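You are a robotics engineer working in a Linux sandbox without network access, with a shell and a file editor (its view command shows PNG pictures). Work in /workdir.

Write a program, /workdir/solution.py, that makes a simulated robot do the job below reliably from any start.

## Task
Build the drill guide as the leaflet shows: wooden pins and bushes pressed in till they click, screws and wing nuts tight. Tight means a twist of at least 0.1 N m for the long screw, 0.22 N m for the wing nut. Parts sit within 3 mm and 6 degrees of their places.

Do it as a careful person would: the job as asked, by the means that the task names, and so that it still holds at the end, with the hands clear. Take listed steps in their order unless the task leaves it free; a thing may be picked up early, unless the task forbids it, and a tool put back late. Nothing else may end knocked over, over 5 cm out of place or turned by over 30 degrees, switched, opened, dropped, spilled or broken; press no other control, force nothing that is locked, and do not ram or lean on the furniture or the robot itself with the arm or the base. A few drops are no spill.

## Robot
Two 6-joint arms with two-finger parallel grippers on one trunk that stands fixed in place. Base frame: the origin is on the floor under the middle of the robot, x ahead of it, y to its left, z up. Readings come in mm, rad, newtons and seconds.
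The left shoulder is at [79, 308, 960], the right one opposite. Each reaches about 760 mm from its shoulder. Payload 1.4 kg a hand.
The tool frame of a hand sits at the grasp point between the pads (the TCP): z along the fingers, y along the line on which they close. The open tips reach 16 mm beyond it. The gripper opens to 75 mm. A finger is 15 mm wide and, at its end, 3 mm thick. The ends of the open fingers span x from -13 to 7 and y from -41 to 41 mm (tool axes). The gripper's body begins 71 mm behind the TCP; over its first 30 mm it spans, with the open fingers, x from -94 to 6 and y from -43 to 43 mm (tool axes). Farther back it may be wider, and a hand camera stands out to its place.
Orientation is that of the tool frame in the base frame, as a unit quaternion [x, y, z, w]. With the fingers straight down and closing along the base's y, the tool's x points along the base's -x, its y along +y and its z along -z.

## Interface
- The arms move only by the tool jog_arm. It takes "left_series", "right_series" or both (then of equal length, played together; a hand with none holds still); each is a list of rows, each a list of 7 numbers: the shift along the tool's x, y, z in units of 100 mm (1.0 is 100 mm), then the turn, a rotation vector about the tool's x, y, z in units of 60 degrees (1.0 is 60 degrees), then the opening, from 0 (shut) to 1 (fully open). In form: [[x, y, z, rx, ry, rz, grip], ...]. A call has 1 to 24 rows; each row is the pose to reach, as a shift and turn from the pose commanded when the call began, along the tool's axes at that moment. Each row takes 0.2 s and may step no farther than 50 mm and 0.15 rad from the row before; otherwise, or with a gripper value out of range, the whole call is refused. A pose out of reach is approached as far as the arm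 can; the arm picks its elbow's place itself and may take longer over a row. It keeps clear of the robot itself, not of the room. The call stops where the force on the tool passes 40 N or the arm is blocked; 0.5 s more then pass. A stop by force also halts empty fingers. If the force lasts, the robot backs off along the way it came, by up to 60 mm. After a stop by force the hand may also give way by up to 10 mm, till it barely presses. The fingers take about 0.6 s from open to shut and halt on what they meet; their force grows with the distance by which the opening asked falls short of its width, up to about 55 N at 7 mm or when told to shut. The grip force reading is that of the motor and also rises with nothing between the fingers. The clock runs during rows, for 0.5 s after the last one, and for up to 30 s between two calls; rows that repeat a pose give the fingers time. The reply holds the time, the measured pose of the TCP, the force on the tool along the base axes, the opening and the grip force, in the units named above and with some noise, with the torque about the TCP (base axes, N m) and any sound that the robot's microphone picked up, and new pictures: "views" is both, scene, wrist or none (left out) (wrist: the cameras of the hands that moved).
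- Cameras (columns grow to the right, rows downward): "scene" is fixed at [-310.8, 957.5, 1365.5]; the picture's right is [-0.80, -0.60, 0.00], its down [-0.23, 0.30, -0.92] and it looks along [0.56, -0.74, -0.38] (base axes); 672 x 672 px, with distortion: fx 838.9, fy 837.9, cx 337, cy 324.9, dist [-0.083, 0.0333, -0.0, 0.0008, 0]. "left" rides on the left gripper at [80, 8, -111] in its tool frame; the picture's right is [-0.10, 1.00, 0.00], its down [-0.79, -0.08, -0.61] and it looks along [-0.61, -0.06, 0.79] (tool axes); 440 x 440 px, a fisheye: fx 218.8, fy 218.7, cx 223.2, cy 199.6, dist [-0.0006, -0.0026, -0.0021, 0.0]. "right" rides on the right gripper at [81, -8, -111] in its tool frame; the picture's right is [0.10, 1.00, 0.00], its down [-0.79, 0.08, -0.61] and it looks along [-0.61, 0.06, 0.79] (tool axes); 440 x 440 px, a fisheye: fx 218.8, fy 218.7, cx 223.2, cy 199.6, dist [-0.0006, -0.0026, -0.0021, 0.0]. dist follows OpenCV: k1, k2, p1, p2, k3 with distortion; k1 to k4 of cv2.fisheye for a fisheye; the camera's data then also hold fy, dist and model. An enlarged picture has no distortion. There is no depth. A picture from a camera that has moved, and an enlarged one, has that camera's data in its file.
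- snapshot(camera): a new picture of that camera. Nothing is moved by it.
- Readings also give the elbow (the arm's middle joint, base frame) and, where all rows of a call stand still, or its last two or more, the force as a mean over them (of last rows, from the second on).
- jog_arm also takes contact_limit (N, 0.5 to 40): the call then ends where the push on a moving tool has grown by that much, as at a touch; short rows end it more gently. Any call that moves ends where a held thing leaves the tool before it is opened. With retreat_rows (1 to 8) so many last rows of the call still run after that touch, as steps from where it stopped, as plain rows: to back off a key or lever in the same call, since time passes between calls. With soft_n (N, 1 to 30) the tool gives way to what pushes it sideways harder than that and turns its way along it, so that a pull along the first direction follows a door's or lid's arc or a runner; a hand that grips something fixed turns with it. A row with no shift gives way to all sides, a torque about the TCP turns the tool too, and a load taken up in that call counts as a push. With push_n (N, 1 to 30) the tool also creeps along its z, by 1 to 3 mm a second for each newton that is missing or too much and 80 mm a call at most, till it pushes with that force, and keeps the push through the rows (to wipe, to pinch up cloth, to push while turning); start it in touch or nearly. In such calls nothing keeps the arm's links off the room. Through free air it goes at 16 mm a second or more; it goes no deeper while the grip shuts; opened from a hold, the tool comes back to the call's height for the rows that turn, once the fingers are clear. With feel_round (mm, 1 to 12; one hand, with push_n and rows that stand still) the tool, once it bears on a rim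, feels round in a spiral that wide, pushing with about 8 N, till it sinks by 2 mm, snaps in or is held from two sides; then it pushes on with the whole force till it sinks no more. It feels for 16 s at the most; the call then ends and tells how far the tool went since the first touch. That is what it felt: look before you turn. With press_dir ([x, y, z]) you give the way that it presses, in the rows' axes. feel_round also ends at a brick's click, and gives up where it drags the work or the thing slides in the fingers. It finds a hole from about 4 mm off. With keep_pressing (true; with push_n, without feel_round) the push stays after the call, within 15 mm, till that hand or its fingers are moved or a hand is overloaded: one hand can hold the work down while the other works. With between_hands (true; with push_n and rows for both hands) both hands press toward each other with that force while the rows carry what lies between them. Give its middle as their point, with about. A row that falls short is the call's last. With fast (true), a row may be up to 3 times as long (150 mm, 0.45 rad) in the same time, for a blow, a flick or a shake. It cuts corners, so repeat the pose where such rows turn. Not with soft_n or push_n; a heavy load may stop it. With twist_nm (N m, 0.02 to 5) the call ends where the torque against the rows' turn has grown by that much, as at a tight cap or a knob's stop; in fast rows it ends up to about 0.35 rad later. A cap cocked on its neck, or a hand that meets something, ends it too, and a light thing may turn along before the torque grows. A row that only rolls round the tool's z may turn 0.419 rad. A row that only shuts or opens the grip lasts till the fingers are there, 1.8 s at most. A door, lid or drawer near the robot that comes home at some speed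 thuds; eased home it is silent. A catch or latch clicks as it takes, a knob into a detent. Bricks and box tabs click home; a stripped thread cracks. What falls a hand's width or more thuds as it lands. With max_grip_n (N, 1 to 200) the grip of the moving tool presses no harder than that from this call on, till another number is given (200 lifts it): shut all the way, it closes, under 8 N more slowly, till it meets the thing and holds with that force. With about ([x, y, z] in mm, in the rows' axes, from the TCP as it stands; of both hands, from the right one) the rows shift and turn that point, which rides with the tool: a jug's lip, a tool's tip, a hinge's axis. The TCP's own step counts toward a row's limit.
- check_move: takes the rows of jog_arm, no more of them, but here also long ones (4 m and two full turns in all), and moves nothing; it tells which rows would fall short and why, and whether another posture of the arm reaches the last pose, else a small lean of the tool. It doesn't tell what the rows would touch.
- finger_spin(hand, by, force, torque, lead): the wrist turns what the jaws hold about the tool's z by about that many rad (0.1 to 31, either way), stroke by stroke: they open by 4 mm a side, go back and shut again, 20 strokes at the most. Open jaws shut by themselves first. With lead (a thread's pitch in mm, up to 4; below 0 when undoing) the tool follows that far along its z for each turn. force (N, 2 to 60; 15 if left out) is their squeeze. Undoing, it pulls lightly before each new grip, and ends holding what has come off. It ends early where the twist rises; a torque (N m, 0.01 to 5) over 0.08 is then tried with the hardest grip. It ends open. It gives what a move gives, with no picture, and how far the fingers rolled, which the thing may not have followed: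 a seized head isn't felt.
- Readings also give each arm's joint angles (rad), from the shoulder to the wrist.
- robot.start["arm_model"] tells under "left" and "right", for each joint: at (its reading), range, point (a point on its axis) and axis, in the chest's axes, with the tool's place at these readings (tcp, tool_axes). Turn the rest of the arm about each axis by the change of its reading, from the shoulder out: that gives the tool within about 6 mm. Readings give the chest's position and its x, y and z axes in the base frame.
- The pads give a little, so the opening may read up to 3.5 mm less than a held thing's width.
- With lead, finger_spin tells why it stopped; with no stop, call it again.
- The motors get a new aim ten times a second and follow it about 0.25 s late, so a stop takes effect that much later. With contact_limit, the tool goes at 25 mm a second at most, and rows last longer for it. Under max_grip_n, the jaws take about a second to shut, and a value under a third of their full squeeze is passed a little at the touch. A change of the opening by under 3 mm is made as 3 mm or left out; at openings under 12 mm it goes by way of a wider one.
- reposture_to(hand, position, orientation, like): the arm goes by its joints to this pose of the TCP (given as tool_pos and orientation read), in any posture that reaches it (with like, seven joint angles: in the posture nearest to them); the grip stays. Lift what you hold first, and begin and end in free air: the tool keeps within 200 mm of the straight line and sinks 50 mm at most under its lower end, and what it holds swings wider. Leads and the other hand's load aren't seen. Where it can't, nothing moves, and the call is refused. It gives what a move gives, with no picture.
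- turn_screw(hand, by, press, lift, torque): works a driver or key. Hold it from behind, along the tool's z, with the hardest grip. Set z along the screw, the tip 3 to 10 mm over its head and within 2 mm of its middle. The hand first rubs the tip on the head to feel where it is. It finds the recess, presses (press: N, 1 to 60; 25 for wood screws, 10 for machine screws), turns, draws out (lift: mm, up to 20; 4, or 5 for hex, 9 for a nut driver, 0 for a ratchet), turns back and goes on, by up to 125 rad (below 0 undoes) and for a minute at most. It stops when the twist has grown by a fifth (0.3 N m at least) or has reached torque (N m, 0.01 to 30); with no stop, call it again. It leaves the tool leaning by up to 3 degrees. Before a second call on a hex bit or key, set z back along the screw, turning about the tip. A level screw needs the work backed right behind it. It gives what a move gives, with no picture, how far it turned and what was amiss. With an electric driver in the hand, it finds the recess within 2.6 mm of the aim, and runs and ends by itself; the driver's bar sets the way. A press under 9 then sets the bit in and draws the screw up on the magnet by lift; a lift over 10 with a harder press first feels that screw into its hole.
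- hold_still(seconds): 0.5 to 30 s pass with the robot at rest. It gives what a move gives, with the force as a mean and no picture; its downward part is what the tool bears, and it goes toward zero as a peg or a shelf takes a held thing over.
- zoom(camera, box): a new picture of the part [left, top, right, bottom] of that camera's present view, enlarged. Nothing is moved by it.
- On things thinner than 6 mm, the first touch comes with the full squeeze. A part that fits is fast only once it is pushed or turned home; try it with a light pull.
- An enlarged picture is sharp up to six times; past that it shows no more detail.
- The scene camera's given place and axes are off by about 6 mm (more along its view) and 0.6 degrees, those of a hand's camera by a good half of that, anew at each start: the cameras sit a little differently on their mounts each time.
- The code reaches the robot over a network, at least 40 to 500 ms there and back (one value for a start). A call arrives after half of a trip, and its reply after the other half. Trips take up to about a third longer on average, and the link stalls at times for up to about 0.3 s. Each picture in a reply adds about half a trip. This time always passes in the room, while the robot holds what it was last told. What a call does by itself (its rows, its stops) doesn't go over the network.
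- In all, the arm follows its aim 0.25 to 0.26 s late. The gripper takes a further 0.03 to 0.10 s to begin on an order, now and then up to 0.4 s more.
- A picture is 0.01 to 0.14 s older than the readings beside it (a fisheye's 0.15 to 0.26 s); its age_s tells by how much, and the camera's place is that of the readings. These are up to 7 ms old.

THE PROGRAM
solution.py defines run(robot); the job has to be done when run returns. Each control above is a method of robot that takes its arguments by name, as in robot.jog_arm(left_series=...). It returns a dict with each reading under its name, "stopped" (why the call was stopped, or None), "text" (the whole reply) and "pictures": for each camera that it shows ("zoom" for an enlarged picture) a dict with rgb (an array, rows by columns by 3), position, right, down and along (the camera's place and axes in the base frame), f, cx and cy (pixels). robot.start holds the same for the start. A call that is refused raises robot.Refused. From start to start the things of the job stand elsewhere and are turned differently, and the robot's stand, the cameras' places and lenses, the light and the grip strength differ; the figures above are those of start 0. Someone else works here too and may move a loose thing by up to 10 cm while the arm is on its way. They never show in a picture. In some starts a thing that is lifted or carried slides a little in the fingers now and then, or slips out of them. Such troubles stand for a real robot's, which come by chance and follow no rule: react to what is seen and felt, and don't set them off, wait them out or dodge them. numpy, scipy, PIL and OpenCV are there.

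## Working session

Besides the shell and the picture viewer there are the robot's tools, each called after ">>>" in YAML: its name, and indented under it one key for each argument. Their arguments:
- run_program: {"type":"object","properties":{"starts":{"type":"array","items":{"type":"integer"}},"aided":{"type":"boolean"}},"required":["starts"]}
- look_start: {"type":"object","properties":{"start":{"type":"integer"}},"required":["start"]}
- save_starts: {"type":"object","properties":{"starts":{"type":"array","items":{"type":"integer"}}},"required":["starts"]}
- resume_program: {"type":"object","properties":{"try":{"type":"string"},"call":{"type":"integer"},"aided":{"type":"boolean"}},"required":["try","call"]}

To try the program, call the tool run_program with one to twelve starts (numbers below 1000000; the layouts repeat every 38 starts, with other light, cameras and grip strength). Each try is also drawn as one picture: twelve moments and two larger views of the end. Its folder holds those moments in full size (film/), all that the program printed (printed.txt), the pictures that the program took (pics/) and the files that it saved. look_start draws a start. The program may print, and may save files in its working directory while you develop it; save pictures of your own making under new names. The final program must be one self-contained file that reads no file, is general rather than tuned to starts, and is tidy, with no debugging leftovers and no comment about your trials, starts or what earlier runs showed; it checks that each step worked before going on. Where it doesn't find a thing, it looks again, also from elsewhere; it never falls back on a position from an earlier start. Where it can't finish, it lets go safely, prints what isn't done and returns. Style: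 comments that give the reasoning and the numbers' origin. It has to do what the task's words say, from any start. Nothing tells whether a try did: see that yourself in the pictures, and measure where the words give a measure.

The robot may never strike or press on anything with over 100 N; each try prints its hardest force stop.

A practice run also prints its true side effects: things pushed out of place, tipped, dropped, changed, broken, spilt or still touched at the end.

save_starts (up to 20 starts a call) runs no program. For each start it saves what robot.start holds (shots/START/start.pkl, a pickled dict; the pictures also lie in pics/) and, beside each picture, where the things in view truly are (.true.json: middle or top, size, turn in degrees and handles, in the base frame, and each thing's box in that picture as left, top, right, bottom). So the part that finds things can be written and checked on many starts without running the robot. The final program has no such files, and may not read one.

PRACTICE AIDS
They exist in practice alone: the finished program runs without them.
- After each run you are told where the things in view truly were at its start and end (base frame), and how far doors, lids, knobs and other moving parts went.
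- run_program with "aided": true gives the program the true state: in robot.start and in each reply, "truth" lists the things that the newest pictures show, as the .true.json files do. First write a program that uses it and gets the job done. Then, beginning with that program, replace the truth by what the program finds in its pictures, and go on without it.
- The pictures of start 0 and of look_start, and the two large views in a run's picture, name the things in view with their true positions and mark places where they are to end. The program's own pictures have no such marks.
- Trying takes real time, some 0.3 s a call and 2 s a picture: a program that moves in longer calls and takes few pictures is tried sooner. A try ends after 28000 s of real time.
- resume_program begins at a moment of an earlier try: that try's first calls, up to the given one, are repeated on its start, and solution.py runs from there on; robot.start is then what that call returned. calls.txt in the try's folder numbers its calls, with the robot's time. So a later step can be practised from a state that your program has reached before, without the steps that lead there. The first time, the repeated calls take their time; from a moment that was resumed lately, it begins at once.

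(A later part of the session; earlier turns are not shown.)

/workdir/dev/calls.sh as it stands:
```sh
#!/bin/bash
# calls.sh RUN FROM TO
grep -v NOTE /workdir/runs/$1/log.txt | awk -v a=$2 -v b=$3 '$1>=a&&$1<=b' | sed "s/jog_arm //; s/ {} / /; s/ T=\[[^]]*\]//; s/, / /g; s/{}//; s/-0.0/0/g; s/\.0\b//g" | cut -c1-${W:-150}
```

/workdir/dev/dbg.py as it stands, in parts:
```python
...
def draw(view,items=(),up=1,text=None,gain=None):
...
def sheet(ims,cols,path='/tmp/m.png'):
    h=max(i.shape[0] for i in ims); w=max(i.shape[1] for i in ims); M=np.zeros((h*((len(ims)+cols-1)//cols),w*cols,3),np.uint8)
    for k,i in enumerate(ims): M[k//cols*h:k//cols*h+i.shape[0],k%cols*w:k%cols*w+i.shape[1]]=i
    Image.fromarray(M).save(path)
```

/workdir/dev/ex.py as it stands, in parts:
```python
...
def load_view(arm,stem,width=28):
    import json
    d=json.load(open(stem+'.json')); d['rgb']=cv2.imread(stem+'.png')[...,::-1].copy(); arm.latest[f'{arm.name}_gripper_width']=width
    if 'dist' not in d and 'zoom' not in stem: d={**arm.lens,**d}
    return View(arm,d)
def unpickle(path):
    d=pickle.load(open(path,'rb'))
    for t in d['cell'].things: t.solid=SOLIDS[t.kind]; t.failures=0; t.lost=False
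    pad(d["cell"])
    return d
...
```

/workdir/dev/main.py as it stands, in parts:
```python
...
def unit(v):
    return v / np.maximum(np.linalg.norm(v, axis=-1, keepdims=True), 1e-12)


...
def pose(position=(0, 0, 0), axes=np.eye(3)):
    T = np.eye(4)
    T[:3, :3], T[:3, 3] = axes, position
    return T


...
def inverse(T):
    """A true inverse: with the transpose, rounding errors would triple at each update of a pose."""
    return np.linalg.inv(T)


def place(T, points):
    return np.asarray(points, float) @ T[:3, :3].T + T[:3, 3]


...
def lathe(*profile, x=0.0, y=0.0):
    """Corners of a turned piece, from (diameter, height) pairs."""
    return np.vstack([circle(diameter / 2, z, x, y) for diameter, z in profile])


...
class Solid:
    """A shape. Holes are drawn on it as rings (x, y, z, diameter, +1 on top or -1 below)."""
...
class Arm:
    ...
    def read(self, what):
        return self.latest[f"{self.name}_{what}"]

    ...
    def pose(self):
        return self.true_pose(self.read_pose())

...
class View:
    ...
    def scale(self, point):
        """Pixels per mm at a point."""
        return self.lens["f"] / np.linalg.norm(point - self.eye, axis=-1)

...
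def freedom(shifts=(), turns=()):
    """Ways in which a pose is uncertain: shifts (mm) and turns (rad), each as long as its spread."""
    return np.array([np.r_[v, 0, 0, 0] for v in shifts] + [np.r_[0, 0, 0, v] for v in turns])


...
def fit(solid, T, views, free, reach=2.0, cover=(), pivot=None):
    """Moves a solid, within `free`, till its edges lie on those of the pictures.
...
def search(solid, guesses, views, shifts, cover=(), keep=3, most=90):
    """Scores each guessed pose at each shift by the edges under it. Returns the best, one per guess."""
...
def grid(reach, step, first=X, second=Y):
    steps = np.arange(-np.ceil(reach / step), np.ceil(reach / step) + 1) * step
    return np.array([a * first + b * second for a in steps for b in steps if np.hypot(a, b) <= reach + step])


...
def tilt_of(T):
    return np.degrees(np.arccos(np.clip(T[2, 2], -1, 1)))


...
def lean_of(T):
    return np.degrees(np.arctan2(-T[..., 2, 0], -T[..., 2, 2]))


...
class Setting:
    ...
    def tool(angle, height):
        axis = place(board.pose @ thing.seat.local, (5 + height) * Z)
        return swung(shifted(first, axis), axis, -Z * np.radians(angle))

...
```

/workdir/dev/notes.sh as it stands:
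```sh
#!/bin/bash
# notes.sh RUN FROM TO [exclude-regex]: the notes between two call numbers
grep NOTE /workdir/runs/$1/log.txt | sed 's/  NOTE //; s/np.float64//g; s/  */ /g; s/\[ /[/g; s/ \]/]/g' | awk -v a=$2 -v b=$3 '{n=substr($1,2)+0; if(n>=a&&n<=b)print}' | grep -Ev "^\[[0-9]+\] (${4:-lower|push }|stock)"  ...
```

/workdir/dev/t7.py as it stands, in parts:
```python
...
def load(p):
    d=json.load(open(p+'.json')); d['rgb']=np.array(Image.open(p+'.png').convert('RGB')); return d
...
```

View /tmp/m.png

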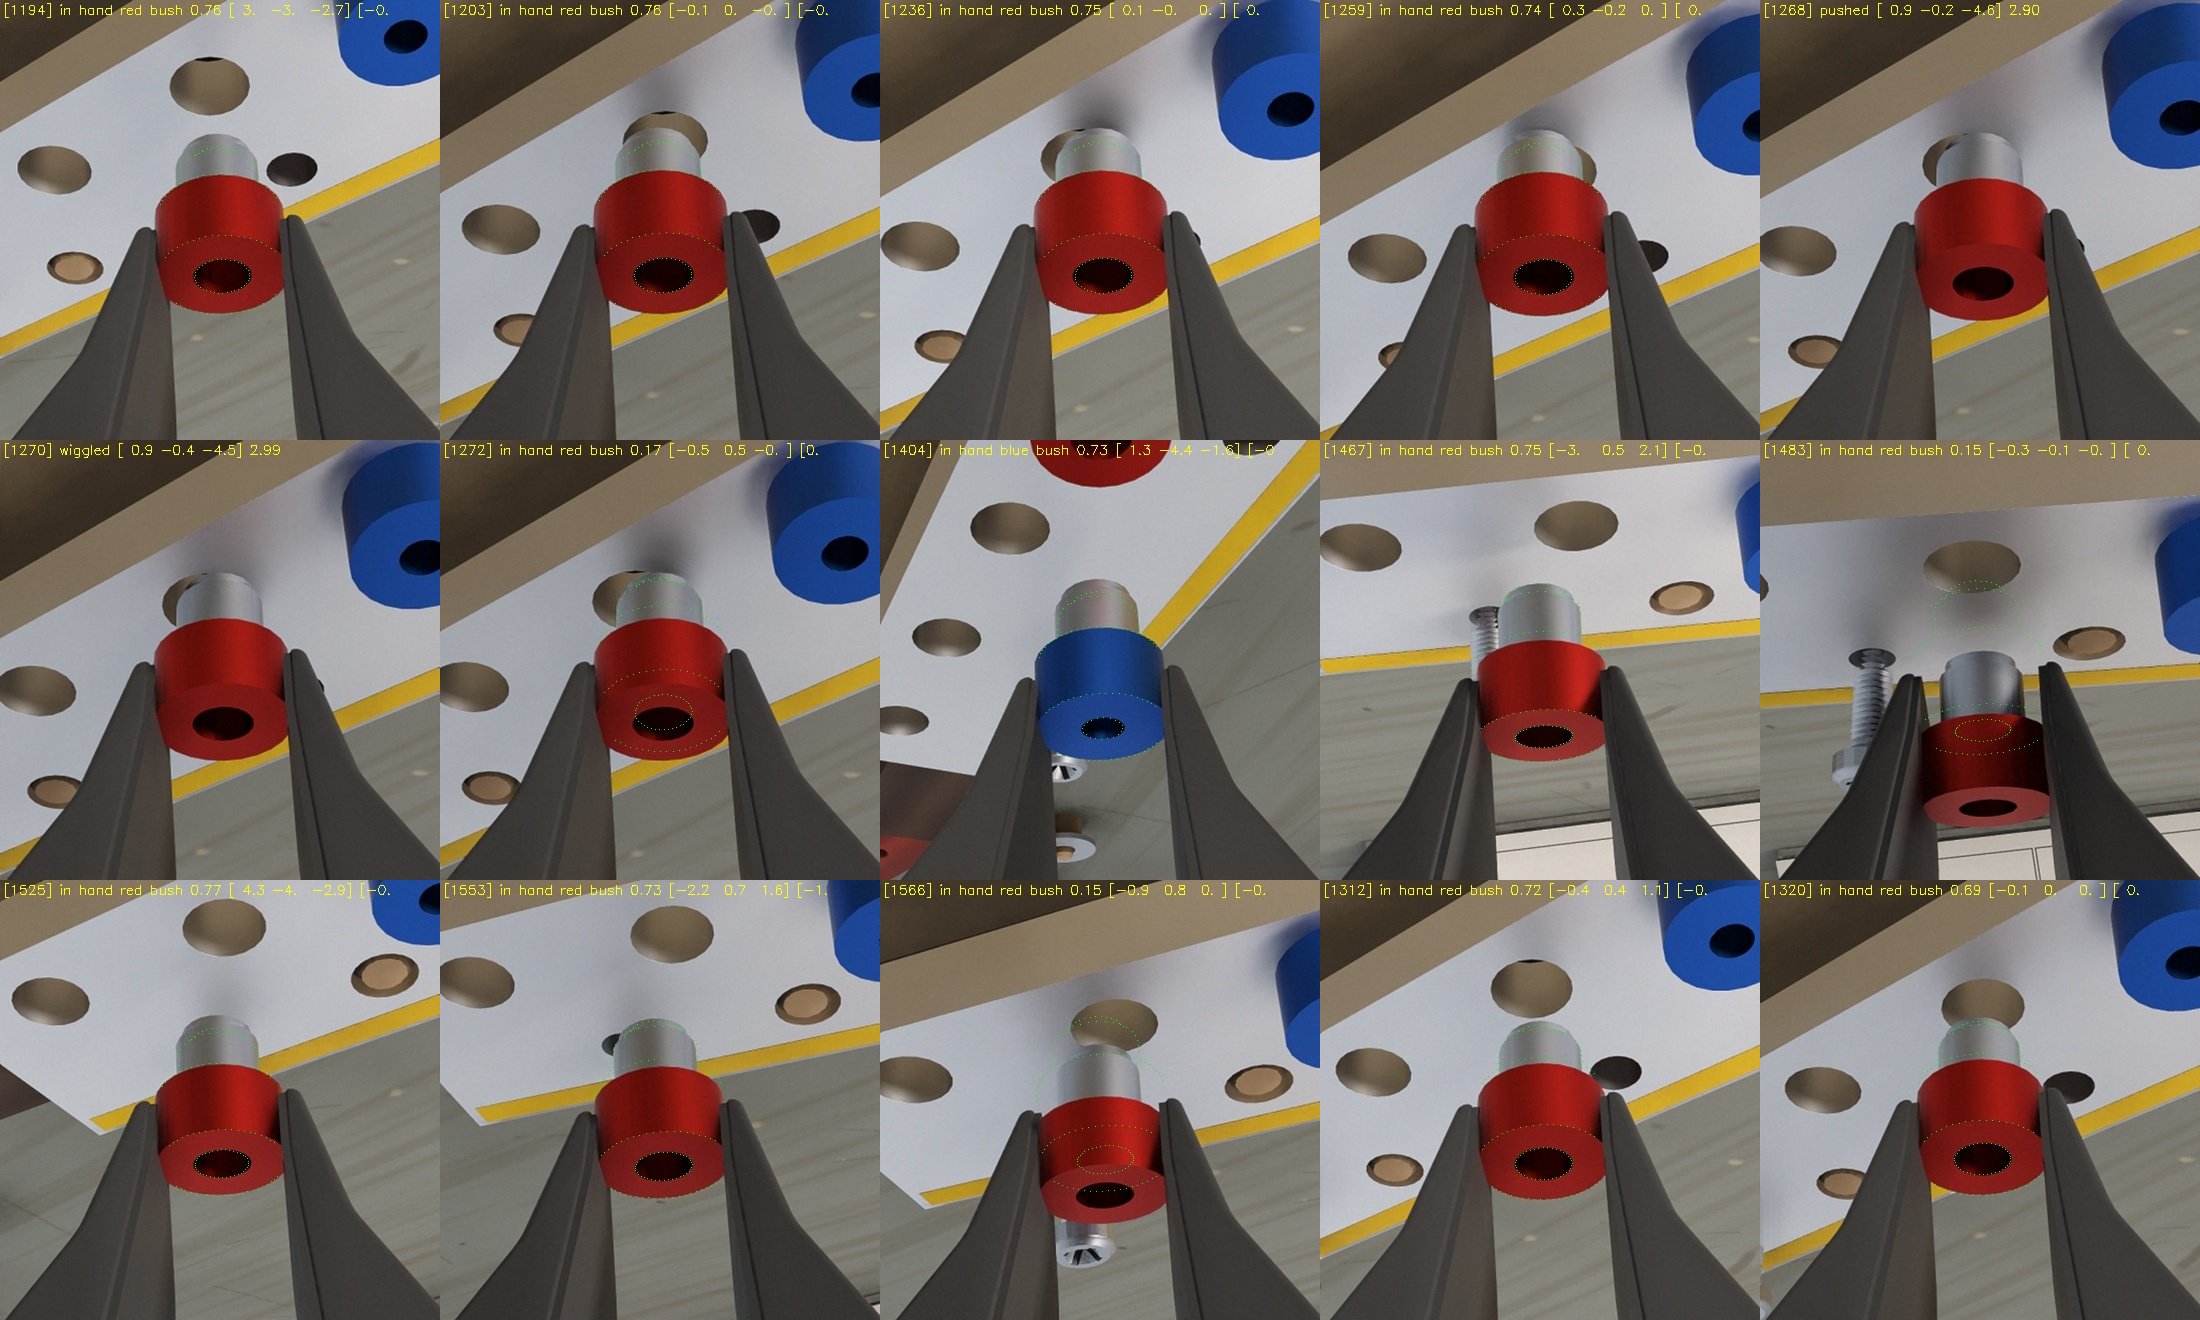

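```bash
cd /workdir && W=170 dev/calls.sh 074_start13 1461 1483; dev/notes.sh 074_start13 1467 1482 xxx;  W=170 dev/calls.sh 074_start13 1251 1271
```

```text
1461 l n=2 [0.7 0.2 1.1 0 0 0 28] -> t=2317.4 p=[649.5 382.4 775.3] F=[-1.6 0.3 0.5] w=28.4/0 {"left joints allow a turn about the tool's z of": [2.094 -2.094]}
1462 l n=3 [0 0 0 0 0 0 12] -> t=2318.7 p=[649.5 382.5 774.7] F=[2.3 0.5 1.7] w=16.7/32.6 {"left joints allow a turn about the tool's z of": [2.094 -2.094]}
1463 l n=3 [0 0 0 0 0 0 0] -> t=2319.9 p=[649.6 381.6 774.3] F=[-10.8 -1.4 2.3] w=16.5/54.8 {"left joints allow a turn about the tool's z of": [2.094 -2.094]}
1464 l n=10 [-21.8 2.3 -27.8 -0.4 -0.2 0.1 0] -> t=2322.5 p=[649.1 382 798] F=[10.8 2.9 -2.2] w=16.5/54.8 {"left joints allow a turn about the tool's z of": [2.094 -2.094
1465 l n=20 [154.3 -445.4 -156.8 10.1 0.3 12.8 0] -> t=2327.1 p=[492.3 -85.9 840.7] F=[1.4 -1.5 -0.4] w=16.5/55.1 {"left joints allow a turn about the tool's z of": [2.61
1466 snapshot l
1467 zoom l
1468 l n=4 [5.4 2.5 8.6 -0.1 -0.6 0.2 0] -> t=2328.9 p=[493.1 -83.8 829.8] F=[1.8 -2.1 0.2] w=16.5/54.5 {"left joints allow a turn about the tool's z of": [2.618 -1.396]}
1469 l n=3 [0.7 -1.5 -0.5 0.3 0.1 0 0] -> t=2330 p=[492.9 -84.2 829.6] F=[2.7 -2.7 0.2] w=16.2/54.8 {"left joints allow a turn about the tool's z of": [2.618 -1.396]}
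1470 l n=2 [2.1 -0.8 2.2 0.2 0.1 0 0] -> t=2331 p=[493.2 -84.8 829.5] F=[1.5 -2.9 0.8] w=16.2/54.7 {"left joints allow a turn about the tool's z of": [2.618 -1.396]}
1471 l n=2 [2.3 -0.5 2.1 0.1 0.1 0.1 0] -> t=2332 p=[493.1 -85.7 828.3] F=[1.8 -3.5 -0.2] w=16.5/54.5 {"left joints allow a turn about the tool's z of": [2.618 -1.396]}
1472 l n=2 [2.3 0.1 2 0 0.2 0.1 0] -> t=2332.9 p=[493.3 -86.1 827.5] F=[2.6 -2.6 1.6] w=16.2/55.3 {"left joints allow a turn about the tool's z of": [2.618 -1.396]}
1473 l n=2 [2.5 0.4 1.9 -0.1 0.2 0.1 0] -> t=2333.9 p=[493.9 -86.4 827] F=[2.1 -1.8 0.1] w=16.5/54.9 {"left joints allow a turn about the tool's z of": [2.618 -1.396]}
1474 l n=2 [2.8 0.5 1.7 -0.1 0.3 0.2 0] -> t=2334.9 p=[493.5 -86.8 826.5] F=[0 0.6 1.5] w=16.5/55.2 {"left joints allow a turn about the tool's z of": [2.618 -1.396]}
1475 l n=2 [2.6 0.8 1.8 -0.2 0.3 0.2 0] -> t=2335.9 p=[493.8 -86.9 826.1] F=[1.6 -1.1 1] w=16.5/55.6 {"left joints allow a turn about the tool's z of": [2.618 -1.396]}
1476 l n=2 [2.8 0.8 1.7 -0.2 0.3 0.2 0] -> t=2336.8 p=[493.3 -86.4 825.6] F=[-2.9 2.6 1.8] w=16.5/54.5 {"left joints allow a turn about the tool's z of": [2.618 -1.396]}
1477 l n=2 [2.5 0.5 1.9 -0.1 0.2 0.1 0] -> t=2337.8 p=[493.8 -87.2 825.3] F=[1.8 -2 1.7] w=16.5/55.4 {"left joints allow a turn about the tool's z of": [2.618 -1.396]}
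1478 l n=2 [2.8 1 1.7 -0.2 0.3 0.2 0] -> t=2338.8 p=[492.5 -86.3 823.1] F=[-0.3 1 0.9] w=16.5/54.9 {"left joints allow a turn about the tool's z of": [2.618 -1.396]}
1479 l n=2 [3 0.4 3.9 -0.1 0.1 0.1 0] -> t=2339.7 p=[492.1 -85.7 820.4] F=[1.8 -0.4 0] w=16.5/54.5 {"left joints allow a turn about the tool's z of": [2.618 -1.396]}
1480 l n=2 [1.5 0.1 2.1 0 0 0 0] -> t=2340.7 p=[492.1 -85.6 819] F=[-0.8 1.1 2.3] w=16.5/54.6 {"left joints allow a turn about the tool's z of": [2.618 -1.396]}
1481 l n=2 [5.7 1.8 2.7 -0.3 0.9 0.3 0] -> t=2341.7 p=[490.7 -85.4 816.4] F=[-2.4 0.3 8.2] w=16.5/55.1 {"left joints allow a turn about the tool's z of": [2.618 -1.396]}
1482 l n=4 [-41.4 3 -7.4 0.9 -3.2 -1.6 0] -> t=2343 p=[510 -80.3 822.1] F=[-4.4 3.7 -0.4] w=16.5/54.7 {"left joints allow a turn about the tool's z of": [2.618 -1.571]}
1483 zoom l
[1467] in hand red bush 0.75 [-3. 0.5 2.1] [-0.2 0.6 0.] #254
[1467] work red bush 0.79 [-2.2 3. -0.] -7.34 #255
[1469] lower [-1. -1.1 -1.4] 0.00
[1470] lower [-1.3 -0.5 -1.2] 0.30
[1471] lower [-1.2 0.3 -0.] -0.40
[1472] lower [-1.4 0.7 0.8] 1.40
[1473] lower [-2. 1. 1.3] -0.10
[1474] lower [-1.6 1.4 1.8] 1.30
[1475] lower [-1.9 1.5 2.2] 0.80
[1476] lower [-1.4 1. 2.7] 1.60
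[1477] lower [-1.9 1.8 3.1] 1.50
[1478] lower [-0.6 0.9 5.2] 0.70
[1479] lower [-0.3 0.2 7.9] -0.20
[1480] lower [-0.3 0.1 9.3] 2.10
[1481] lower [1. -0.1 11.8] 8.00
[1481] felt 9.83 8.00
1251 zoom l
1252 l n=4 [1.8 -2.5 8 0.2 0 0 0] -> t=2033.3 p=[504.4 -17.4 833] F=[3.2 -1.5 0.6] w=16.5/55.8 {"left joints allow a turn about the tool's z of": [1.92 -2.094]}
1253 l n=3 [-0.3 -3.6 0.1 0.6 -0.1 0.1 0] -> t=2034.5 p=[502.9 -19.2 832.6] F=[1.6 -1.2 0] w=16.5/54.7 {"left joints allow a turn about the tool's z of": [1.92 -2.094]}
1254 l n=3 [-0.4 -1.6 0.2 0.3 -0.1 0 0] -> t=2035.7 p=[502.4 -22 834.9] F=[-3.2 2 -0.5] w=16.5/54.1 {"left joints allow a turn about the tool's z of": [2.094 -2.094]}
1255 l n=2 [1.5 0.5 2.6 -0.1 0.1 0 0] -> t=2036.7 p=[502.9 -22.2 835] F=[0.4 -1 0.6] w=16.5/55.3 {"left joints allow a turn about the tool's z of": [2.094 -2.094]}
1256 l n=2 [1.8 0.4 2.5 -0.1 0.2 0 0] -> t=2037.8 p=[502.9 -20.4 829.5] F=[10.8 -8.2 0.4] w=16.5/54.6 {"left joints allow a turn about the tool's z of": [2.094 -2.094]}
1257 l n=2 [1.2 -0.6 2.8 0.1 0 0 0] -> t=2038.8 p=[502.3 -21.8 829.3] F=[4.3 -3 7.4] w=16.5/55.7 {"left joints allow a turn about the tool's z of": [2.094 -2.094]}
1258 l n=4 [-2.3 10.9 -8.3 -0.9 -0.2 -0.1 0] -> t=2040.2 p=[505 -14 829.8] F=[-0.8 -0.1 -1.4] w=16.5/54.9 {"left joints allow a turn about the tool's z of": [1.92 -2.094]
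1259 zoom l
1260 l n=3 [-1.9 2.2 -4.2 -0.4 -0.1 0 0] -> t=2041.5 p=[507.2 -12.8 834.6] F=[-1.1 1.7 -1] w=16.5/55.4 {"left joints allow a turn about the tool's z of": [1.92 -2.094]}
1261 l n=2 [1.4 0.2 2.7 0 0.1 0 0] -> t=2042.5 p=[507.5 -12.7 833.2] F=[2.9 -3.1 0.9] w=16.5/54.5 {"left joints allow a turn about the tool's z of": [1.92 -2.094]}
1262 l n=2 [1.5 0 2.6 0 0.1 0 0] -> t=2043.4 p=[506.3 -11.7 829.1] F=[1.9 -2.7 -1.2] w=16.5/54.5 {"left joints allow a turn about the tool's z of": [1.92 -2.094]}
1263 l n=2 [0.5 -0.1 3 0 -0.1 0 0] -> t=2044.4 p=[507 -12.3 828.8] F=[1.6 -0.9 -0.3] w=16.5/55.5 {"left joints allow a turn about the tool's z of": [1.92 -2.094]}
1264 l n=2 [1.1 0 2.8 0 0 0 0] -> t=2045.4 p=[508.1 -13.6 828.4] F=[4.3 -2.5 1] w=16.5/55.3 {"left joints allow a turn about the tool's z of": [1.92 -2.094]}
1265 l n=2 [4.3 -0.2 3.5 0 0.8 0 0] -> t=2046.3 p=[507.6 -13 827.3] F=[-4 2.6 -0.1] w=16.5/54.1 {"left joints allow a turn about the tool's z of": [1.92 -2.094]}
1266 l n=2 [2.3 0.1 4.5 0 0.2 0 0] -> t=2047.3 p=[508 -13.1 826.8] F=[5.3 -4.5 3.4] w=16.5/54.4 {"left joints allow a turn about the tool's z of": [1.92 -2.094]}
1267 l n=2 [11.2 -0.5 8.7 0.1 2.2 0 0] -> t=2048.3 p=[507.8 -12.7 826.3] F=[1.2 -2.4 5.9] w=16.5/55.4 {"left joints allow a turn about the tool's z of": [1.92 -2.094]}
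1268 zoom l
1269 l n=14 [0 0 0 0 0 0 0] -> t=2051.8 p=[507.8 -12.9 826.4] F=[3.1 -2.5 5.1] w=16.5/54.9 {"left joints allow a turn about the tool's z of": [1.92 -2.094]}
1270 zoom l
1271 l n=4 [-19 1.6 -24.4 0.2 -3 0 0] -> t=2053.2 p=[507.2 -10.5 830.8] F=[-2.8 1.8 -1.3] w=16.5/55.2 {"left joints allow a turn about the tool's z of": [1.92 -2.094]}
```

```bash
cd /workdir && sed -n '1468,1483p' runs/074_start13/calls.txt | cut -c1-420; grep -v NOTE runs/074_start13/log.txt | awk '$1>=1468&&$1<=1482' | grep -o "F=.* w=" 
```

```text
1468 2328.9 s jog_arm
1469 2330.0 s jog_arm
1470 2331.0 s jog_arm
1471 2332.0 s jog_arm
1472 2332.9 s jog_arm
1473 2333.9 s jog_arm
1474 2334.9 s jog_arm
1475 2335.9 s jog_arm
1476 2336.8 s jog_arm
1477 2337.8 s jog_arm
1478 2338.8 s jog_arm
1479 2339.7 s jog_arm
1480 2340.7 s jog_arm
1481 2341.7 s jog_arm
1482 2343.0 s jog_arm
1483 2343.1 s zoom
F=[1.8, -2.1, 0.2] T=[0.0, 0.04, 0.0] w=
F=[2.7, -2.7, 0.2] T=[0.05, 0.04, -0.01] w=
F=[1.5, -2.9, 0.8] T=[0.05, 0.02, 0.0] w=
F=[1.8, -3.5, -0.2] T=[0.04, 0.02, 0.0] w=
F=[2.6, -2.6, 1.6] T=[-0.01, -0.01, 0.01] w=
F=[2.1, -1.8, 0.1] T=[-0.01, -0.05, 0.01] w=
F=[0.0, 0.6, 1.5] T=[-0.02, -0.09, 0.03] w=
F=[1.6, -1.1, 1.0] T=[-0.03, -0.09, -0.01] w=
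F=[-2.9, 2.6, 1.8] T=[0.0, -0.09, 0.04] w=
F=[1.8, -2.0, 1.7] T=[0.01, -0.08, 0.06] w=
F=[-0.3, 1.0, 0.9] T=[-0.01, -0.05, 0.01] w=
F=[1.8, -0.4, 0.0] T=[0.0, -0.07, 0.05] w=
F=[-0.8, 1.1, 2.3] T=[0.0, -0.1, 0.07] w=
F=[-2.4, 0.3, 8.2] T=[0.02, -0.25, 0.05] w=
F=[-4.4, 3.7, -0.4] T=[0.0, 0.01, 0.05] w=
```

```bash
cd /workdir && python - <<'EOF'
import json,glob,collections
seen=collections.defaultdict(list)
for f in glob.glob('shots/*/pics/*scene.true.json')+glob.glob('shots/*/*.true.json'):
    d=json.load(open(f))
    for t in (d if isinstance(d,list) else d.get('things',[])):
        seen[t.get('name')].append(tuple(t.get('size',())))
for k,v in seen.items(): print(k,collections.Counter(v).most_common(2))
EOF
cat dev/dbg.py dev/show.py
```

```text
guide fence [((360.0, 30.0, 20.0), 20)]
bush plate [((228.0, 50.0, 12.0), 20)]
stop block [((36.0, 49.0, 20.0), 40)]
wide washer [((24.0, 24.0, 2.0), 40)]
index pin [((20.0, 20.0, 41.0), 20)]
blue drill bush [((18.0, 18.0, 21.0), 80)]
red drill bush [((18.0, 18.0, 21.0), 60)]
locating pin [((10.0, 10.0, 44.0), 20)]
long screw [((11.0, 11.0, 42.0), 20)]
import pickle,glob,sys,time,os
import main
from main import *
from PIL import Image
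np.set_printoptions(precision=2,suppress=True,linewidth=170)
class R: pass
def fake(s):
    r=R(); r.start=pickle.load(open(f'/workdir/shots/{s}/start.pkl','rb')); latest=dict(r.start)
    return [Arm(r,h,latest) for h in('left','right')]
def draw(view,items=(),up=1,text=None,gain=None):
    im=view.rgb.copy()
    if gain: im=np.clip(255*(im/255.)**gain,0,255).astype(np.uint8)
    if up!=1: im=cv2.resize(im,None,fx=up,fy=up,interpolation=cv2.INTER_CUBIC)
    for it in items:
        solid,T=it[:2]; col=it[2] if len(it)>2 else (0,255,0)
        p,_=visible_edges(solid,T,view,it[3] if len(it)>3 else (),600)
        for u in (view.pixels(place(T,p))+.5)*up-.5: cv2.circle(im,tuple(np.rint(u).astype(int).tolist()),0 if up==1 else 1,col,-1)
    if text: cv2.putText(im,text,(3,14),0,.45,(255,255,0))
    return im
def sheet(ims,cols,path='/tmp/m.png'):
    h=max(i.shape[0] for i in ims); w=max(i.shape[1] for i in ims); M=np.zeros((h*((len(ims)+cols-1)//cols),w*cols,3),np.uint8)
    for k,i in enumerate(ims): M[k//cols*h:k//cols*h+i.shape[0],k%cols*w:k%cols*w+i.shape[1]]=i
    Image.fromarray(M).save(path)
import sys,cv2,numpy as np
run=sys.argv[1]; cols=int(sys.argv[2]); ks=[int(a) for a in sys.argv[3:]]
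ims=[cv2.imread(f'/workdir/runs/{run}/n{k:03d}.jpg') for k in ks]
M=np.zeros((440*((len(ims)+cols-1)//cols),440*cols,3),np.uint8)
for k,i in enumerate(ims): M[k//cols*440:k//cols*440+440,k%cols*440:k%cols*440+440]=i
cv2.imwrite('/tmp/m.png',M)
```

```bash
cd /workdir && cat >> dev/ex.py <<'EOF'
def noted_views(run,pattern):
    """(match, view, the notes after it) for each note that matches; the view is the newest picture then"""
    import glob,re
    d='/workdir/runs/'+run; cell=unpickle(d+'/s-1.pk')['cell']
    fs=sorted(glob.glob(d+'/pics/*.png'),key=lambda f:int(os.path.basename(f).split('_')[0]))[3:]
    L=open(d+'/log.txt').read().replace('np.float64','').split('\n'); k=-1; w={'l':75,'r':75}; out=[]
    for i,l in enumerate(L):
        p=l.split()
        if len(p)>2 and p[0].isdigit():
            if p[1] in('zoom','snapshot'): k+=1; h=p[2]
            else:
                m=re.search(r' w=([\d.]+)',l)
                if m: w[p[2]]=float(m.group(1))
        m=re.search(pattern,l) if 'NOTE' in l else None
        if m: out.append((m,(lambda f=fs[k][:-4],h=h,wd=w[h]:load_view(cell.left if h=='l' else cell.right,f,wd)),[x for x in L[i+1:i+60] if 'NOTE' in x and ' lower ' not in x]))
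    return cell,out
EOF
cat > /tmp/t3.py <<'EOF'
import sys,re; sys.path.insert(0,'/workdir/dev')
from ex import *
data=[]
for s in (1,3,6,7,8,9,10,11,13,15,19):
    cell,out=noted_views(f'074_start{s}',r'\[(\d+)\] in hand (\w+ bush|index pin) ([\d.]+) \[(.*?)\] \[(.*?)\]')
    for m,get,after in out:
        if len(after)>1 and ' felt ' in after[1]:
            felt=float(after[1].split('felt ')[1].split()[0]); v=get()
            hops=0
            for x in after[2:]:
                if ' felt ' in x or 'DONE' in x or 'TROUBLE' in x: break
                hops+=' hop ' in x
            d=np.array(m.group(4).split(),float); r=np.array(m.group(5).split(),float)
            print(s,m.group(1),m.group(2),m.group(3),'lean %.0f'%lean_of(v.tool),'shift %.1f'%(d@unit(place(v.tool,11*Z)-v.eye)),'tilt',r[1],'felt',felt,'hops',hops)
            v.arm=None; data.append((s,int(m.group(1)),m.group(2),v,felt,d,r))
pickle.dump(data,open('/tmp/inhand.pk','wb'))
EOF
OMP_NUM_THREADS=1 python /tmp/t3.py | awk '{printf "%s | ", $0; if(NR%2==0)print ""}' | sed 's/ bush//g; s/shift/sh/g'
```

```text
1 619 blue 0.97 lean -9 sh -0.6 tilt -2.1 felt 0.49 hops 1 | 1 683 red 0.72 lean 21 sh -2.8 tilt 0.2 felt -0.15 hops 1 | 
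1 772 blue 0.71 lean 15 sh 2.5 tilt -1.0 felt 2.16 hops 1 | 1 829 red 0.70 lean 33 sh -3.9 tilt 0.1 felt 0.13 hops 1 | 
1 977 blue 0.98 lean -36 sh -1.4 tilt -0.1 felt 0.33 hops 1 | 1 1042 red 0.79 lean 15 sh 4.0 tilt -2.2 felt 3.27 hops 2 | 
1 1138 blue 0.78 lean 15 sh 4.5 tilt -2.5 felt 2.8 hops 3 | 1 1829 index pin 0.62 lean 15 sh 0.2 tilt 2.5 felt 1.58 hops 2 | 
3 870 blue 0.73 lean 15 sh -4.5 tilt 1.6 felt -3.24 hops 1 | 3 922 blue 0.74 lean 15 sh 5.9 tilt -2.7 felt 3.23 hops 1 | 
3 978 red 0.77 lean 26 sh -3.6 tilt 0.9 felt -2.2 hops 1 | 3 1034 blue 0.90 lean -3 sh 0.8 tilt -0.7 felt 0.74 hops 2 | 
3 1100 red 0.75 lean 15 sh -0.1 tilt 0.3 felt -0.06 hops 1 | 3 1173 blue 0.73 lean 21 sh 5.1 tilt 2.0 felt 3.5 hops 2 | 
3 1238 blue 0.72 lean 23 sh -0.4 tilt 0.5 felt 0.69 hops 2 | 3 1365 red 0.78 lean 15 sh 7.0 tilt -1.9 felt 3.97 hops 1 | 
3 1474 blue 0.85 lean 9 sh 6.3 tilt -2.5 felt 10.86 hops 0 | 3 1529 blue 0.84 lean 9 sh 6.1 tilt -2.4 felt 5.64 hops 1 | 
6 812 blue 0.78 lean 15 sh 4.6 tilt -4.2 felt 3.05 hops 1 | 6 861 red 0.76 lean 15 sh -1.7 tilt 0.3 felt -0.47 hops 1 | 
6 917 blue 0.72 lean 21 sh -1.0 tilt -0.1 felt -0.15 hops 1 | 6 1008 red 0.73 lean 15 sh -2.3 tilt 0.5 felt -0.9 hops 1 | 
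6 1068 blue 0.73 lean 15 sh 3.6 tilt -2.6 felt 3.1 hops 1 | 6 1472 blue 0.78 lean 15 sh 4.3 tilt -2.3 felt 3.17 hops 1 | 
6 2070 index pin 0.71 lean -45 sh 0.3 tilt -0.2 felt -1.53 hops 1 | 7 758 blue 0.80 lean 9 sh 2.7 tilt -1.6 felt 2.39 hops 1 | 
7 876 red 0.83 lean 9 sh 3.0 tilt -2.6 felt 2.66 hops 2 | 7 941 blue 0.78 lean 15 sh 3.6 tilt -1.5 felt 2.63 hops 1 | 
7 995 red 0.84 lean 9 sh 3.3 tilt -1.5 felt 2.79 hops 1 | 7 1056 blue 0.76 lean 21 sh 4.3 tilt -3.0 felt 3.33 hops 1 | 
7 1113 red 0.98 lean -38 sh 2.2 tilt 2.4 felt -0.6 hops 1 | 7 1199 blue 0.81 lean 8 sh 3.1 tilt -2.5 felt 2.68 hops 1 | 
7 1786 index pin 0.54 lean 32 sh -0.3 tilt 1.7 felt 0.49 hops 2 | 7 1972 index pin 0.65 lean 13 sh 2.8 tilt 2.8 felt 1.15 hops 1 | 
8 1031 blue 0.72 lean 15 sh -4.3 tilt 1.2 felt -3.19 hops 1 | 8 1086 red 0.69 lean 14 sh -1.0 tilt 0.4 felt -0.5 hops 2 | 
8 1165 blue 0.74 lean 21 sh 5.7 tilt -2.3 felt 1.8 hops 2 | 8 1274 red 0.74 lean 20 sh -0.6 tilt 0.5 felt -0.64 hops 1 | 
8 1331 blue 0.68 lean 33 sh -2.4 tilt 0.0 felt -1.85 hops 1 | 8 1410 red 0.75 lean 21 sh -0.9 tilt 0.2 felt -0.72 hops 1 | 
8 1492 blue 0.72 lean 20 sh 4.2 tilt -0.8 felt 1.99 hops 1 | 9 866 blue 0.74 lean 15 sh -4.7 tilt 1.3 felt -2.22 hops 1 | 
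9 924 red 0.74 lean 15 sh -2.8 tilt 0.3 felt -0.56 hops 1 | 9 982 blue 0.77 lean 21 sh 5.4 tilt -2.2 felt 3.28 hops 2 | 
9 1081 red 0.78 lean 15 sh 2.9 tilt -1.8 felt 2.76 hops 2 | 9 1168 blue 0.78 lean 15 sh 4.1 tilt -2.0 felt 3.03 hops 1 | 
9 1251 red 0.73 lean 15 sh -1.8 tilt 0.3 felt -0.11 hops 1 | 9 1308 blue 0.72 lean 27 sh 2.0 tilt -0.9 felt 1.85 hops 1 | 
9 1894 index pin 0.66 lean 15 sh 0.9 tilt 2.6 felt 1.41 hops 2 | 10 987 blue 0.70 lean 27 sh -2.3 tilt 1.0 felt -2.35 hops 1 | 
10 1042 red 0.70 lean 15 sh -0.5 tilt 0.6 felt -0.36 hops 2 | 10 1132 blue 0.73 lean 15 sh -4.0 tilt 1.9 felt -2.33 hops 2 | 
10 1191 red 0.81 lean 15 sh 3.5 tilt -2.8 felt 3.64 hops 1 | 10 1246 blue 0.77 lean 15 sh 3.8 tilt -1.8 felt 3.48 hops 1 | 
10 1326 red 0.79 lean 15 sh -3.0 tilt 1.2 felt -2.12 hops 2 | 10 1397 blue 0.70 lean 27 sh -5.7 tilt 1.1 felt -2.16 hops 2 | 
10 2020 index pin 0.65 lean 14 sh 0.8 tilt 2.5 felt 1.26 hops 3 | 11 673 blue 0.71 lean 15 sh -1.0 tilt 0.5 felt -0.39 hops 1 | 
11 725 red 0.74 lean 15 sh -0.9 tilt -0.0 felt -0.94 hops 1 | 11 781 blue 0.97 lean -9 sh 1.1 tilt -1.4 felt 1.05 hops 1 | 
11 918 blue 0.73 lean 21 sh 4.6 tilt 2.9 felt 3.42 hops 2 | 11 981 blue 0.73 lean 24 sh -0.8 tilt 0.3 felt 0.08 hops 2 | 
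11 1046 red 0.71 lean 27 sh -1.6 tilt 0.3 felt -0.13 hops 2 | 11 1110 blue 0.69 lean 27 sh -2.5 tilt 0.3 felt -0.61 hops 2 | 
11 1965 index pin 0.66 lean 21 sh 0.8 tilt 3.4 felt 0.35 hops 2 | 13 927 blue 0.76 lean 15 sh 4.4 tilt -1.4 felt 2.3 hops 1 | 
13 984 red 0.80 lean 15 sh 4.8 tilt -2.2 felt 2.53 hops 2 | 13 1051 blue 0.75 lean 27 sh 9.0 tilt -2.6 felt 3.18 hops 2 | 
13 1113 blue 0.76 lean 24 sh -0.7 tilt 0.3 felt -0.13 hops 2 | 13 1194 red 0.76 lean 21 sh 5.0 tilt -2.3 felt 3.1 hops 2 | 
13 1251 red 0.76 lean 18 sh -0.2 tilt -0.0 felt -1.53 hops 1 | 13 1312 red 0.72 lean 21 sh -1.1 tilt 0.7 felt -0.64 hops 2 | 
13 1404 blue 0.73 lean 27 sh 4.8 tilt -2.3 felt 2.88 hops 1 | 13 1467 red 0.75 lean 32 sh -3.6 tilt 0.6 felt 9.83 hops 0 | 
13 1553 red 0.73 lean 27 sh -2.7 tilt -0.2 felt 4.11 hops 0 | 13 1729 blue 0.72 lean 26 sh 7.8 tilt -2.1 felt 3.12 hops 3 | 
13 1785 blue 0.73 lean 25 sh 0.8 tilt -0.1 felt 0.42 hops 2 | 15 939 blue 0.83 lean 9 sh 2.6 tilt -1.9 felt 1.42 hops 1 | 
15 980 red 0.77 lean 27 sh 5.1 tilt -1.9 felt 2.67 hops 1 | 15 1072 blue 0.76 lean 15 sh 5.3 tilt -2.3 felt 2.96 hops 2 | 
15 1168 red 0.75 lean 21 sh 5.6 tilt -2.3 felt 2.93 hops 2 | 15 1222 red 0.75 lean 18 sh -0.8 tilt -0.1 felt -0.98 hops 1 | 
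15 1319 red 0.79 lean 15 sh 4.3 tilt -2.6 felt -7.83 hops 0 | 15 1364 red 0.78 lean 15 sh 4.4 tilt -2.5 felt -7.47 hops 0 | 
15 1410 blue 0.71 lean 27 sh 6.9 tilt -1.7 felt 4.12 hops 1 | 15 1467 red 0.74 lean 15 sh -1.4 tilt 0.1 felt -0.48 hops 1 | 
19 607 blue 0.83 lean 9 sh 3.4 tilt -1.5 felt 1.64 hops 1 | 19 667 red 0.81 lean 9 sh 2.4 tilt -1.6 felt 1.24 hops 1 | 
19 727 blue 0.77 lean 15 sh 4.2 tilt -1.8 felt 1.67 hops 2 | 19 791 blue 0.77 lean 13 sh 0.4 tilt -0.3 felt 0.65 hops 1 | 
19 850 red 0.78 lean 15 sh 4.5 tilt -2.7 felt 3.52 hops 1 | 19 921 blue 0.74 lean 21 sh -2.3 tilt 0.8 felt -2.6 hops 3 | 
19 975 blue 0.71 lean 21 sh -0.6 tilt 0.2 felt 0.0 hops 2 | 19 1058 blue 0.73 lean 21 sh 6.3 tilt -2.5 felt 2.29 hops 1 | 
19 1123 red 0.73 lean 27 sh -2.7 tilt 1.0 felt -2.17 hops 2 | 19 1187 blue 0.70 lean 33 sh 4.1 tilt -1.2 felt 2.36 hops 2 | 
19 2120 index pin 0.63 lean 27 sh -0.1 tilt 5.0 felt -1.12 hops 1 | 
```

```bash
cd /workdir && cat > /tmp/t4.py <<'EOF'
import sys,re; sys.path.insert(0,'/workdir/dev')
from ex import *
data=pickle.load(open('/tmp/inhand.pk','rb'))
pick={(13,1194),(7,1113),(1,619),(10,1132),(19,607),(8,1331)}
ims=[]
for s,n,kind,v,felt,d,r in data:
    if (s,n) in pick:
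        im=cv2.resize(v.rgb,None,fx=2,fy=2,interpolation=cv2.INTER_CUBIC); c=im.shape[0]//2
        im=np.clip(255*(im/255.)**0.7,0,255).astype(np.uint8)
        ims.append(im[c-330:c+330,c-300:c+300]); print(s,n,v.rgb.shape,v.scale(place(v.tool,11*Z)))
sheet(ims,3)
EOF
OMP_NUM_THREADS=1 python /tmp/t4.py
```

```text
1 619 (440, 440, 3) 7.938745399635319
7 1113 (440, 440, 3) 8.390138674628467
8 1331 (440, 440, 3) 7.316291274702632
10 1132 (440, 440, 3) 7.309015681880365
13 1194 (440, 440, 3) 7.337903187952321
19 607 (440, 440, 3) 7.413195984765925
```

View /tmp/m.png

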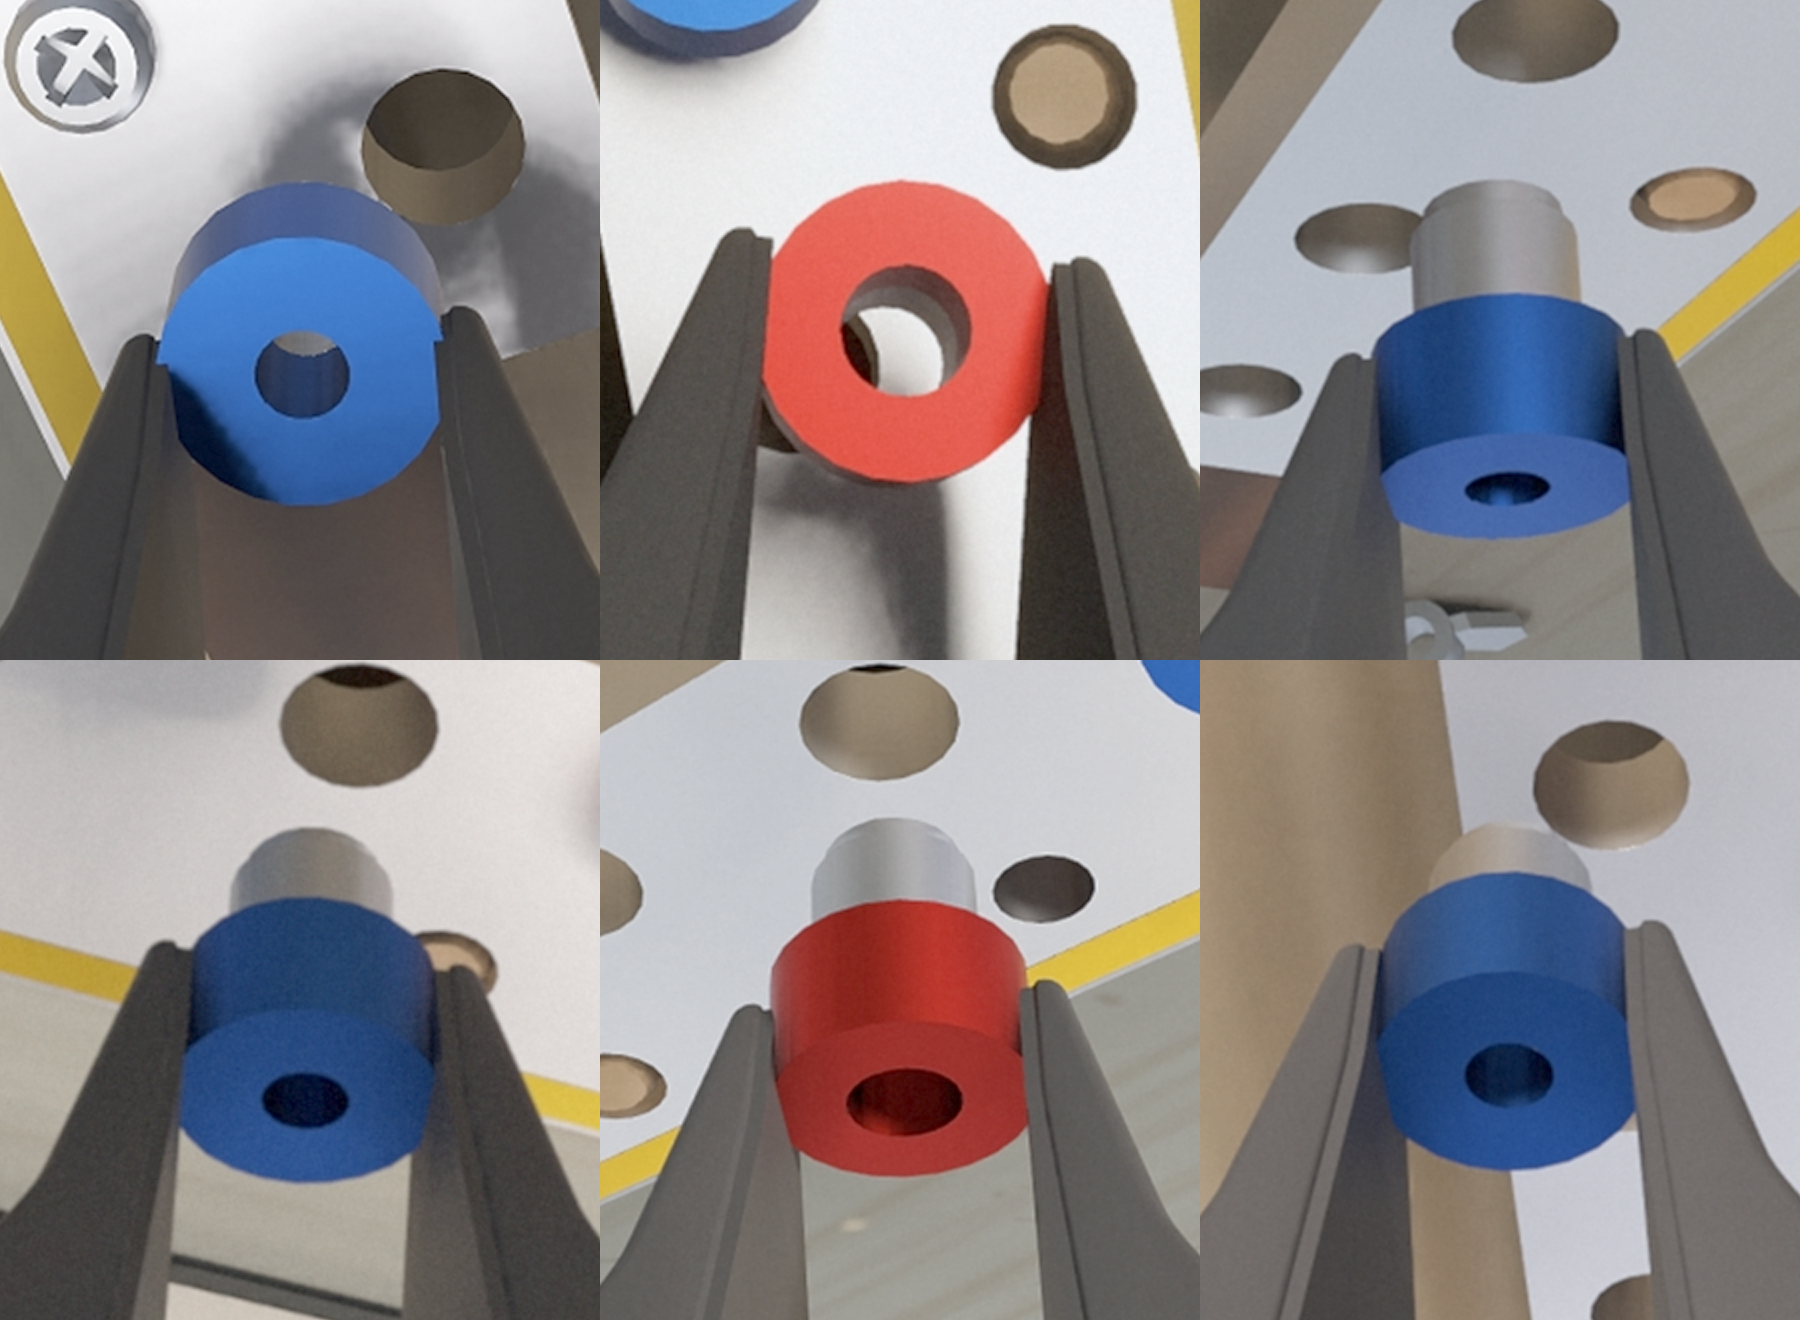

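```bash
cd /workdir && cat > /tmp/t5.py <<'EOF'
import sys,re; sys.path.insert(0,'/workdir/dev')
from ex import *
np.set_printoptions(precision=2)
data=[d for d in pickle.load(open('/tmp/inhand.pk','rb')) if 'bush' in d[2] and 8<lean_of(d[3].tool)<40 and abs(d[4])<4.5][::3]
def shape(p,kind):
    hh,ds,zs,dt,d0,db,dr=p
    return Solid([lathe((d0,0),(dt,zs)),lathe((ds,zs),(ds,hh)),lathe((18,hh),(18,21))],[(0,0,21,db if 'blue' in kind else dr,1)],spacing=0.8)
p=np.array([10,12,2.3,9.3,8.8,5.7,7.7])
poses=[]
def refit(solid,T,v,reach=0.8):
    pad=place(v.tool,11*Z); c=v.tool[:3,1]; lv=unit(np.cross(c,Z)); ray=unit(pad-v.eye)
    return fit(solid,T,[v],freedom((3*ray,c,np.cross(ray,c)),(0.03*c,0.02*lv)),reach,pivot=pad)
S={k:shape(p,k) for k in('blue bush','red bush')}
for s,n,kind,v,felt,d,r in data:
    pad=place(v.tool,12*Z); T=pose(pad-17.5*Z); ray=unit(pad-v.eye); c=v.tool[:3,1]
    T=search(S[kind],[T],[v],grid(6,0.3,c,np.cross(ray,c)),most=200)[0]
    poses.append(refit(S[kind],T,v,1.2)[0])
def score(p,update=False):
    S={k:shape(p,k) for k in('blue bush','red bush')}; out=[]
    for i,(s,n,kind,v,felt,d,r) in enumerate(data):
        T,sup=refit(S[kind],poses[i],v,0.6); out.append(sup)
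        if update: poses[i]=T
    return np.mean(out)
best=score(p,True); print(len(data),best)
for step in (0.5,0.5,0.25,0.25):
    for i in range(len(p)):
        for sg in (1,-1):
            moved=False
            while True:
                q=p.copy(); q[i]+=sg*step; sc=score(q)
                if sc>best+0.001: p,best,moved=q,score(q,True),True
                else: break
            if moved: break
    print(p,best,flush=True)
S={k:shape(p,k) for k in('blue bush','red bush')}
print([round(tilt_of(T),1) for T in poses]); print(np.array([place(inverse(d[3].tool)@T,17.5*Z) for T,d in zip(poses,data)]).T)
sheet([draw(d[3],[(S[d[2]],T)],up=2)[140:740,140:740] for d,T in list(zip(data,poses))[:12:2]],3)
EOF
OMP_NUM_THREADS=1 timeout 550 python /tmp/t5.py | sed 's/np.float64//g'
```

```text
27 0.717414274533711
[11.5 11.5  1.8  9.3  8.8  5.7  7.7] 0.9081931403979828
[11.5 11.5  1.8  9.3  8.8  5.7  7.7] 0.9081931403979828
[11.25 11.5   1.3   9.3   9.05  5.7   7.7 ] 0.9224341498293491
[11.25 11.25  1.3   9.3   9.05  5.7   7.7 ] 0.9254903735222503
[(1.0), (1.0), (0.9), (5.1), (1.3), (1.3), (0.9), (1.7), (0.6), (2.0), (2.7), (1.4), (1.6), (1.0), (1.0), (1.7), (3.6), (1.2), (3.7), (1.8), (1.5), (1.3), (2.8), (1.0), (2.8), (0.5), (0.5)]
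[[ 3.54  2.25  0.5   2.49  2.25  0.43  1.44  2.5   1.61  2.57  3.06  1.48  1.22  0.82  2.51  1.82  2.35  1.83  0.84  1.73  1.56  2.98  1.41  0.98  2.3  -0.06  4.03]
 [ 0.09 -0.03  0.05  0.1  -0.13 -0.18 -0.03 -0.06  0.08 -0.05 -0.11 -0.13 -0.07 -0.05 -0.06  0.08  0.14  0.16 -0.12  0.19 -0.14  0.11  0.1   0.13  0.18  0.19  0.27]
 [ 7.34  7.31  9.52  9.25  7.72  8.66  9.94 10.62  8.07 11.75 10.72 10.29 10.4   8.99  9.95  9.18  5.7  12.6  12.97 10.08 12.25  9.41  8.31  9.39  9.89 10.76  5.79]]
```

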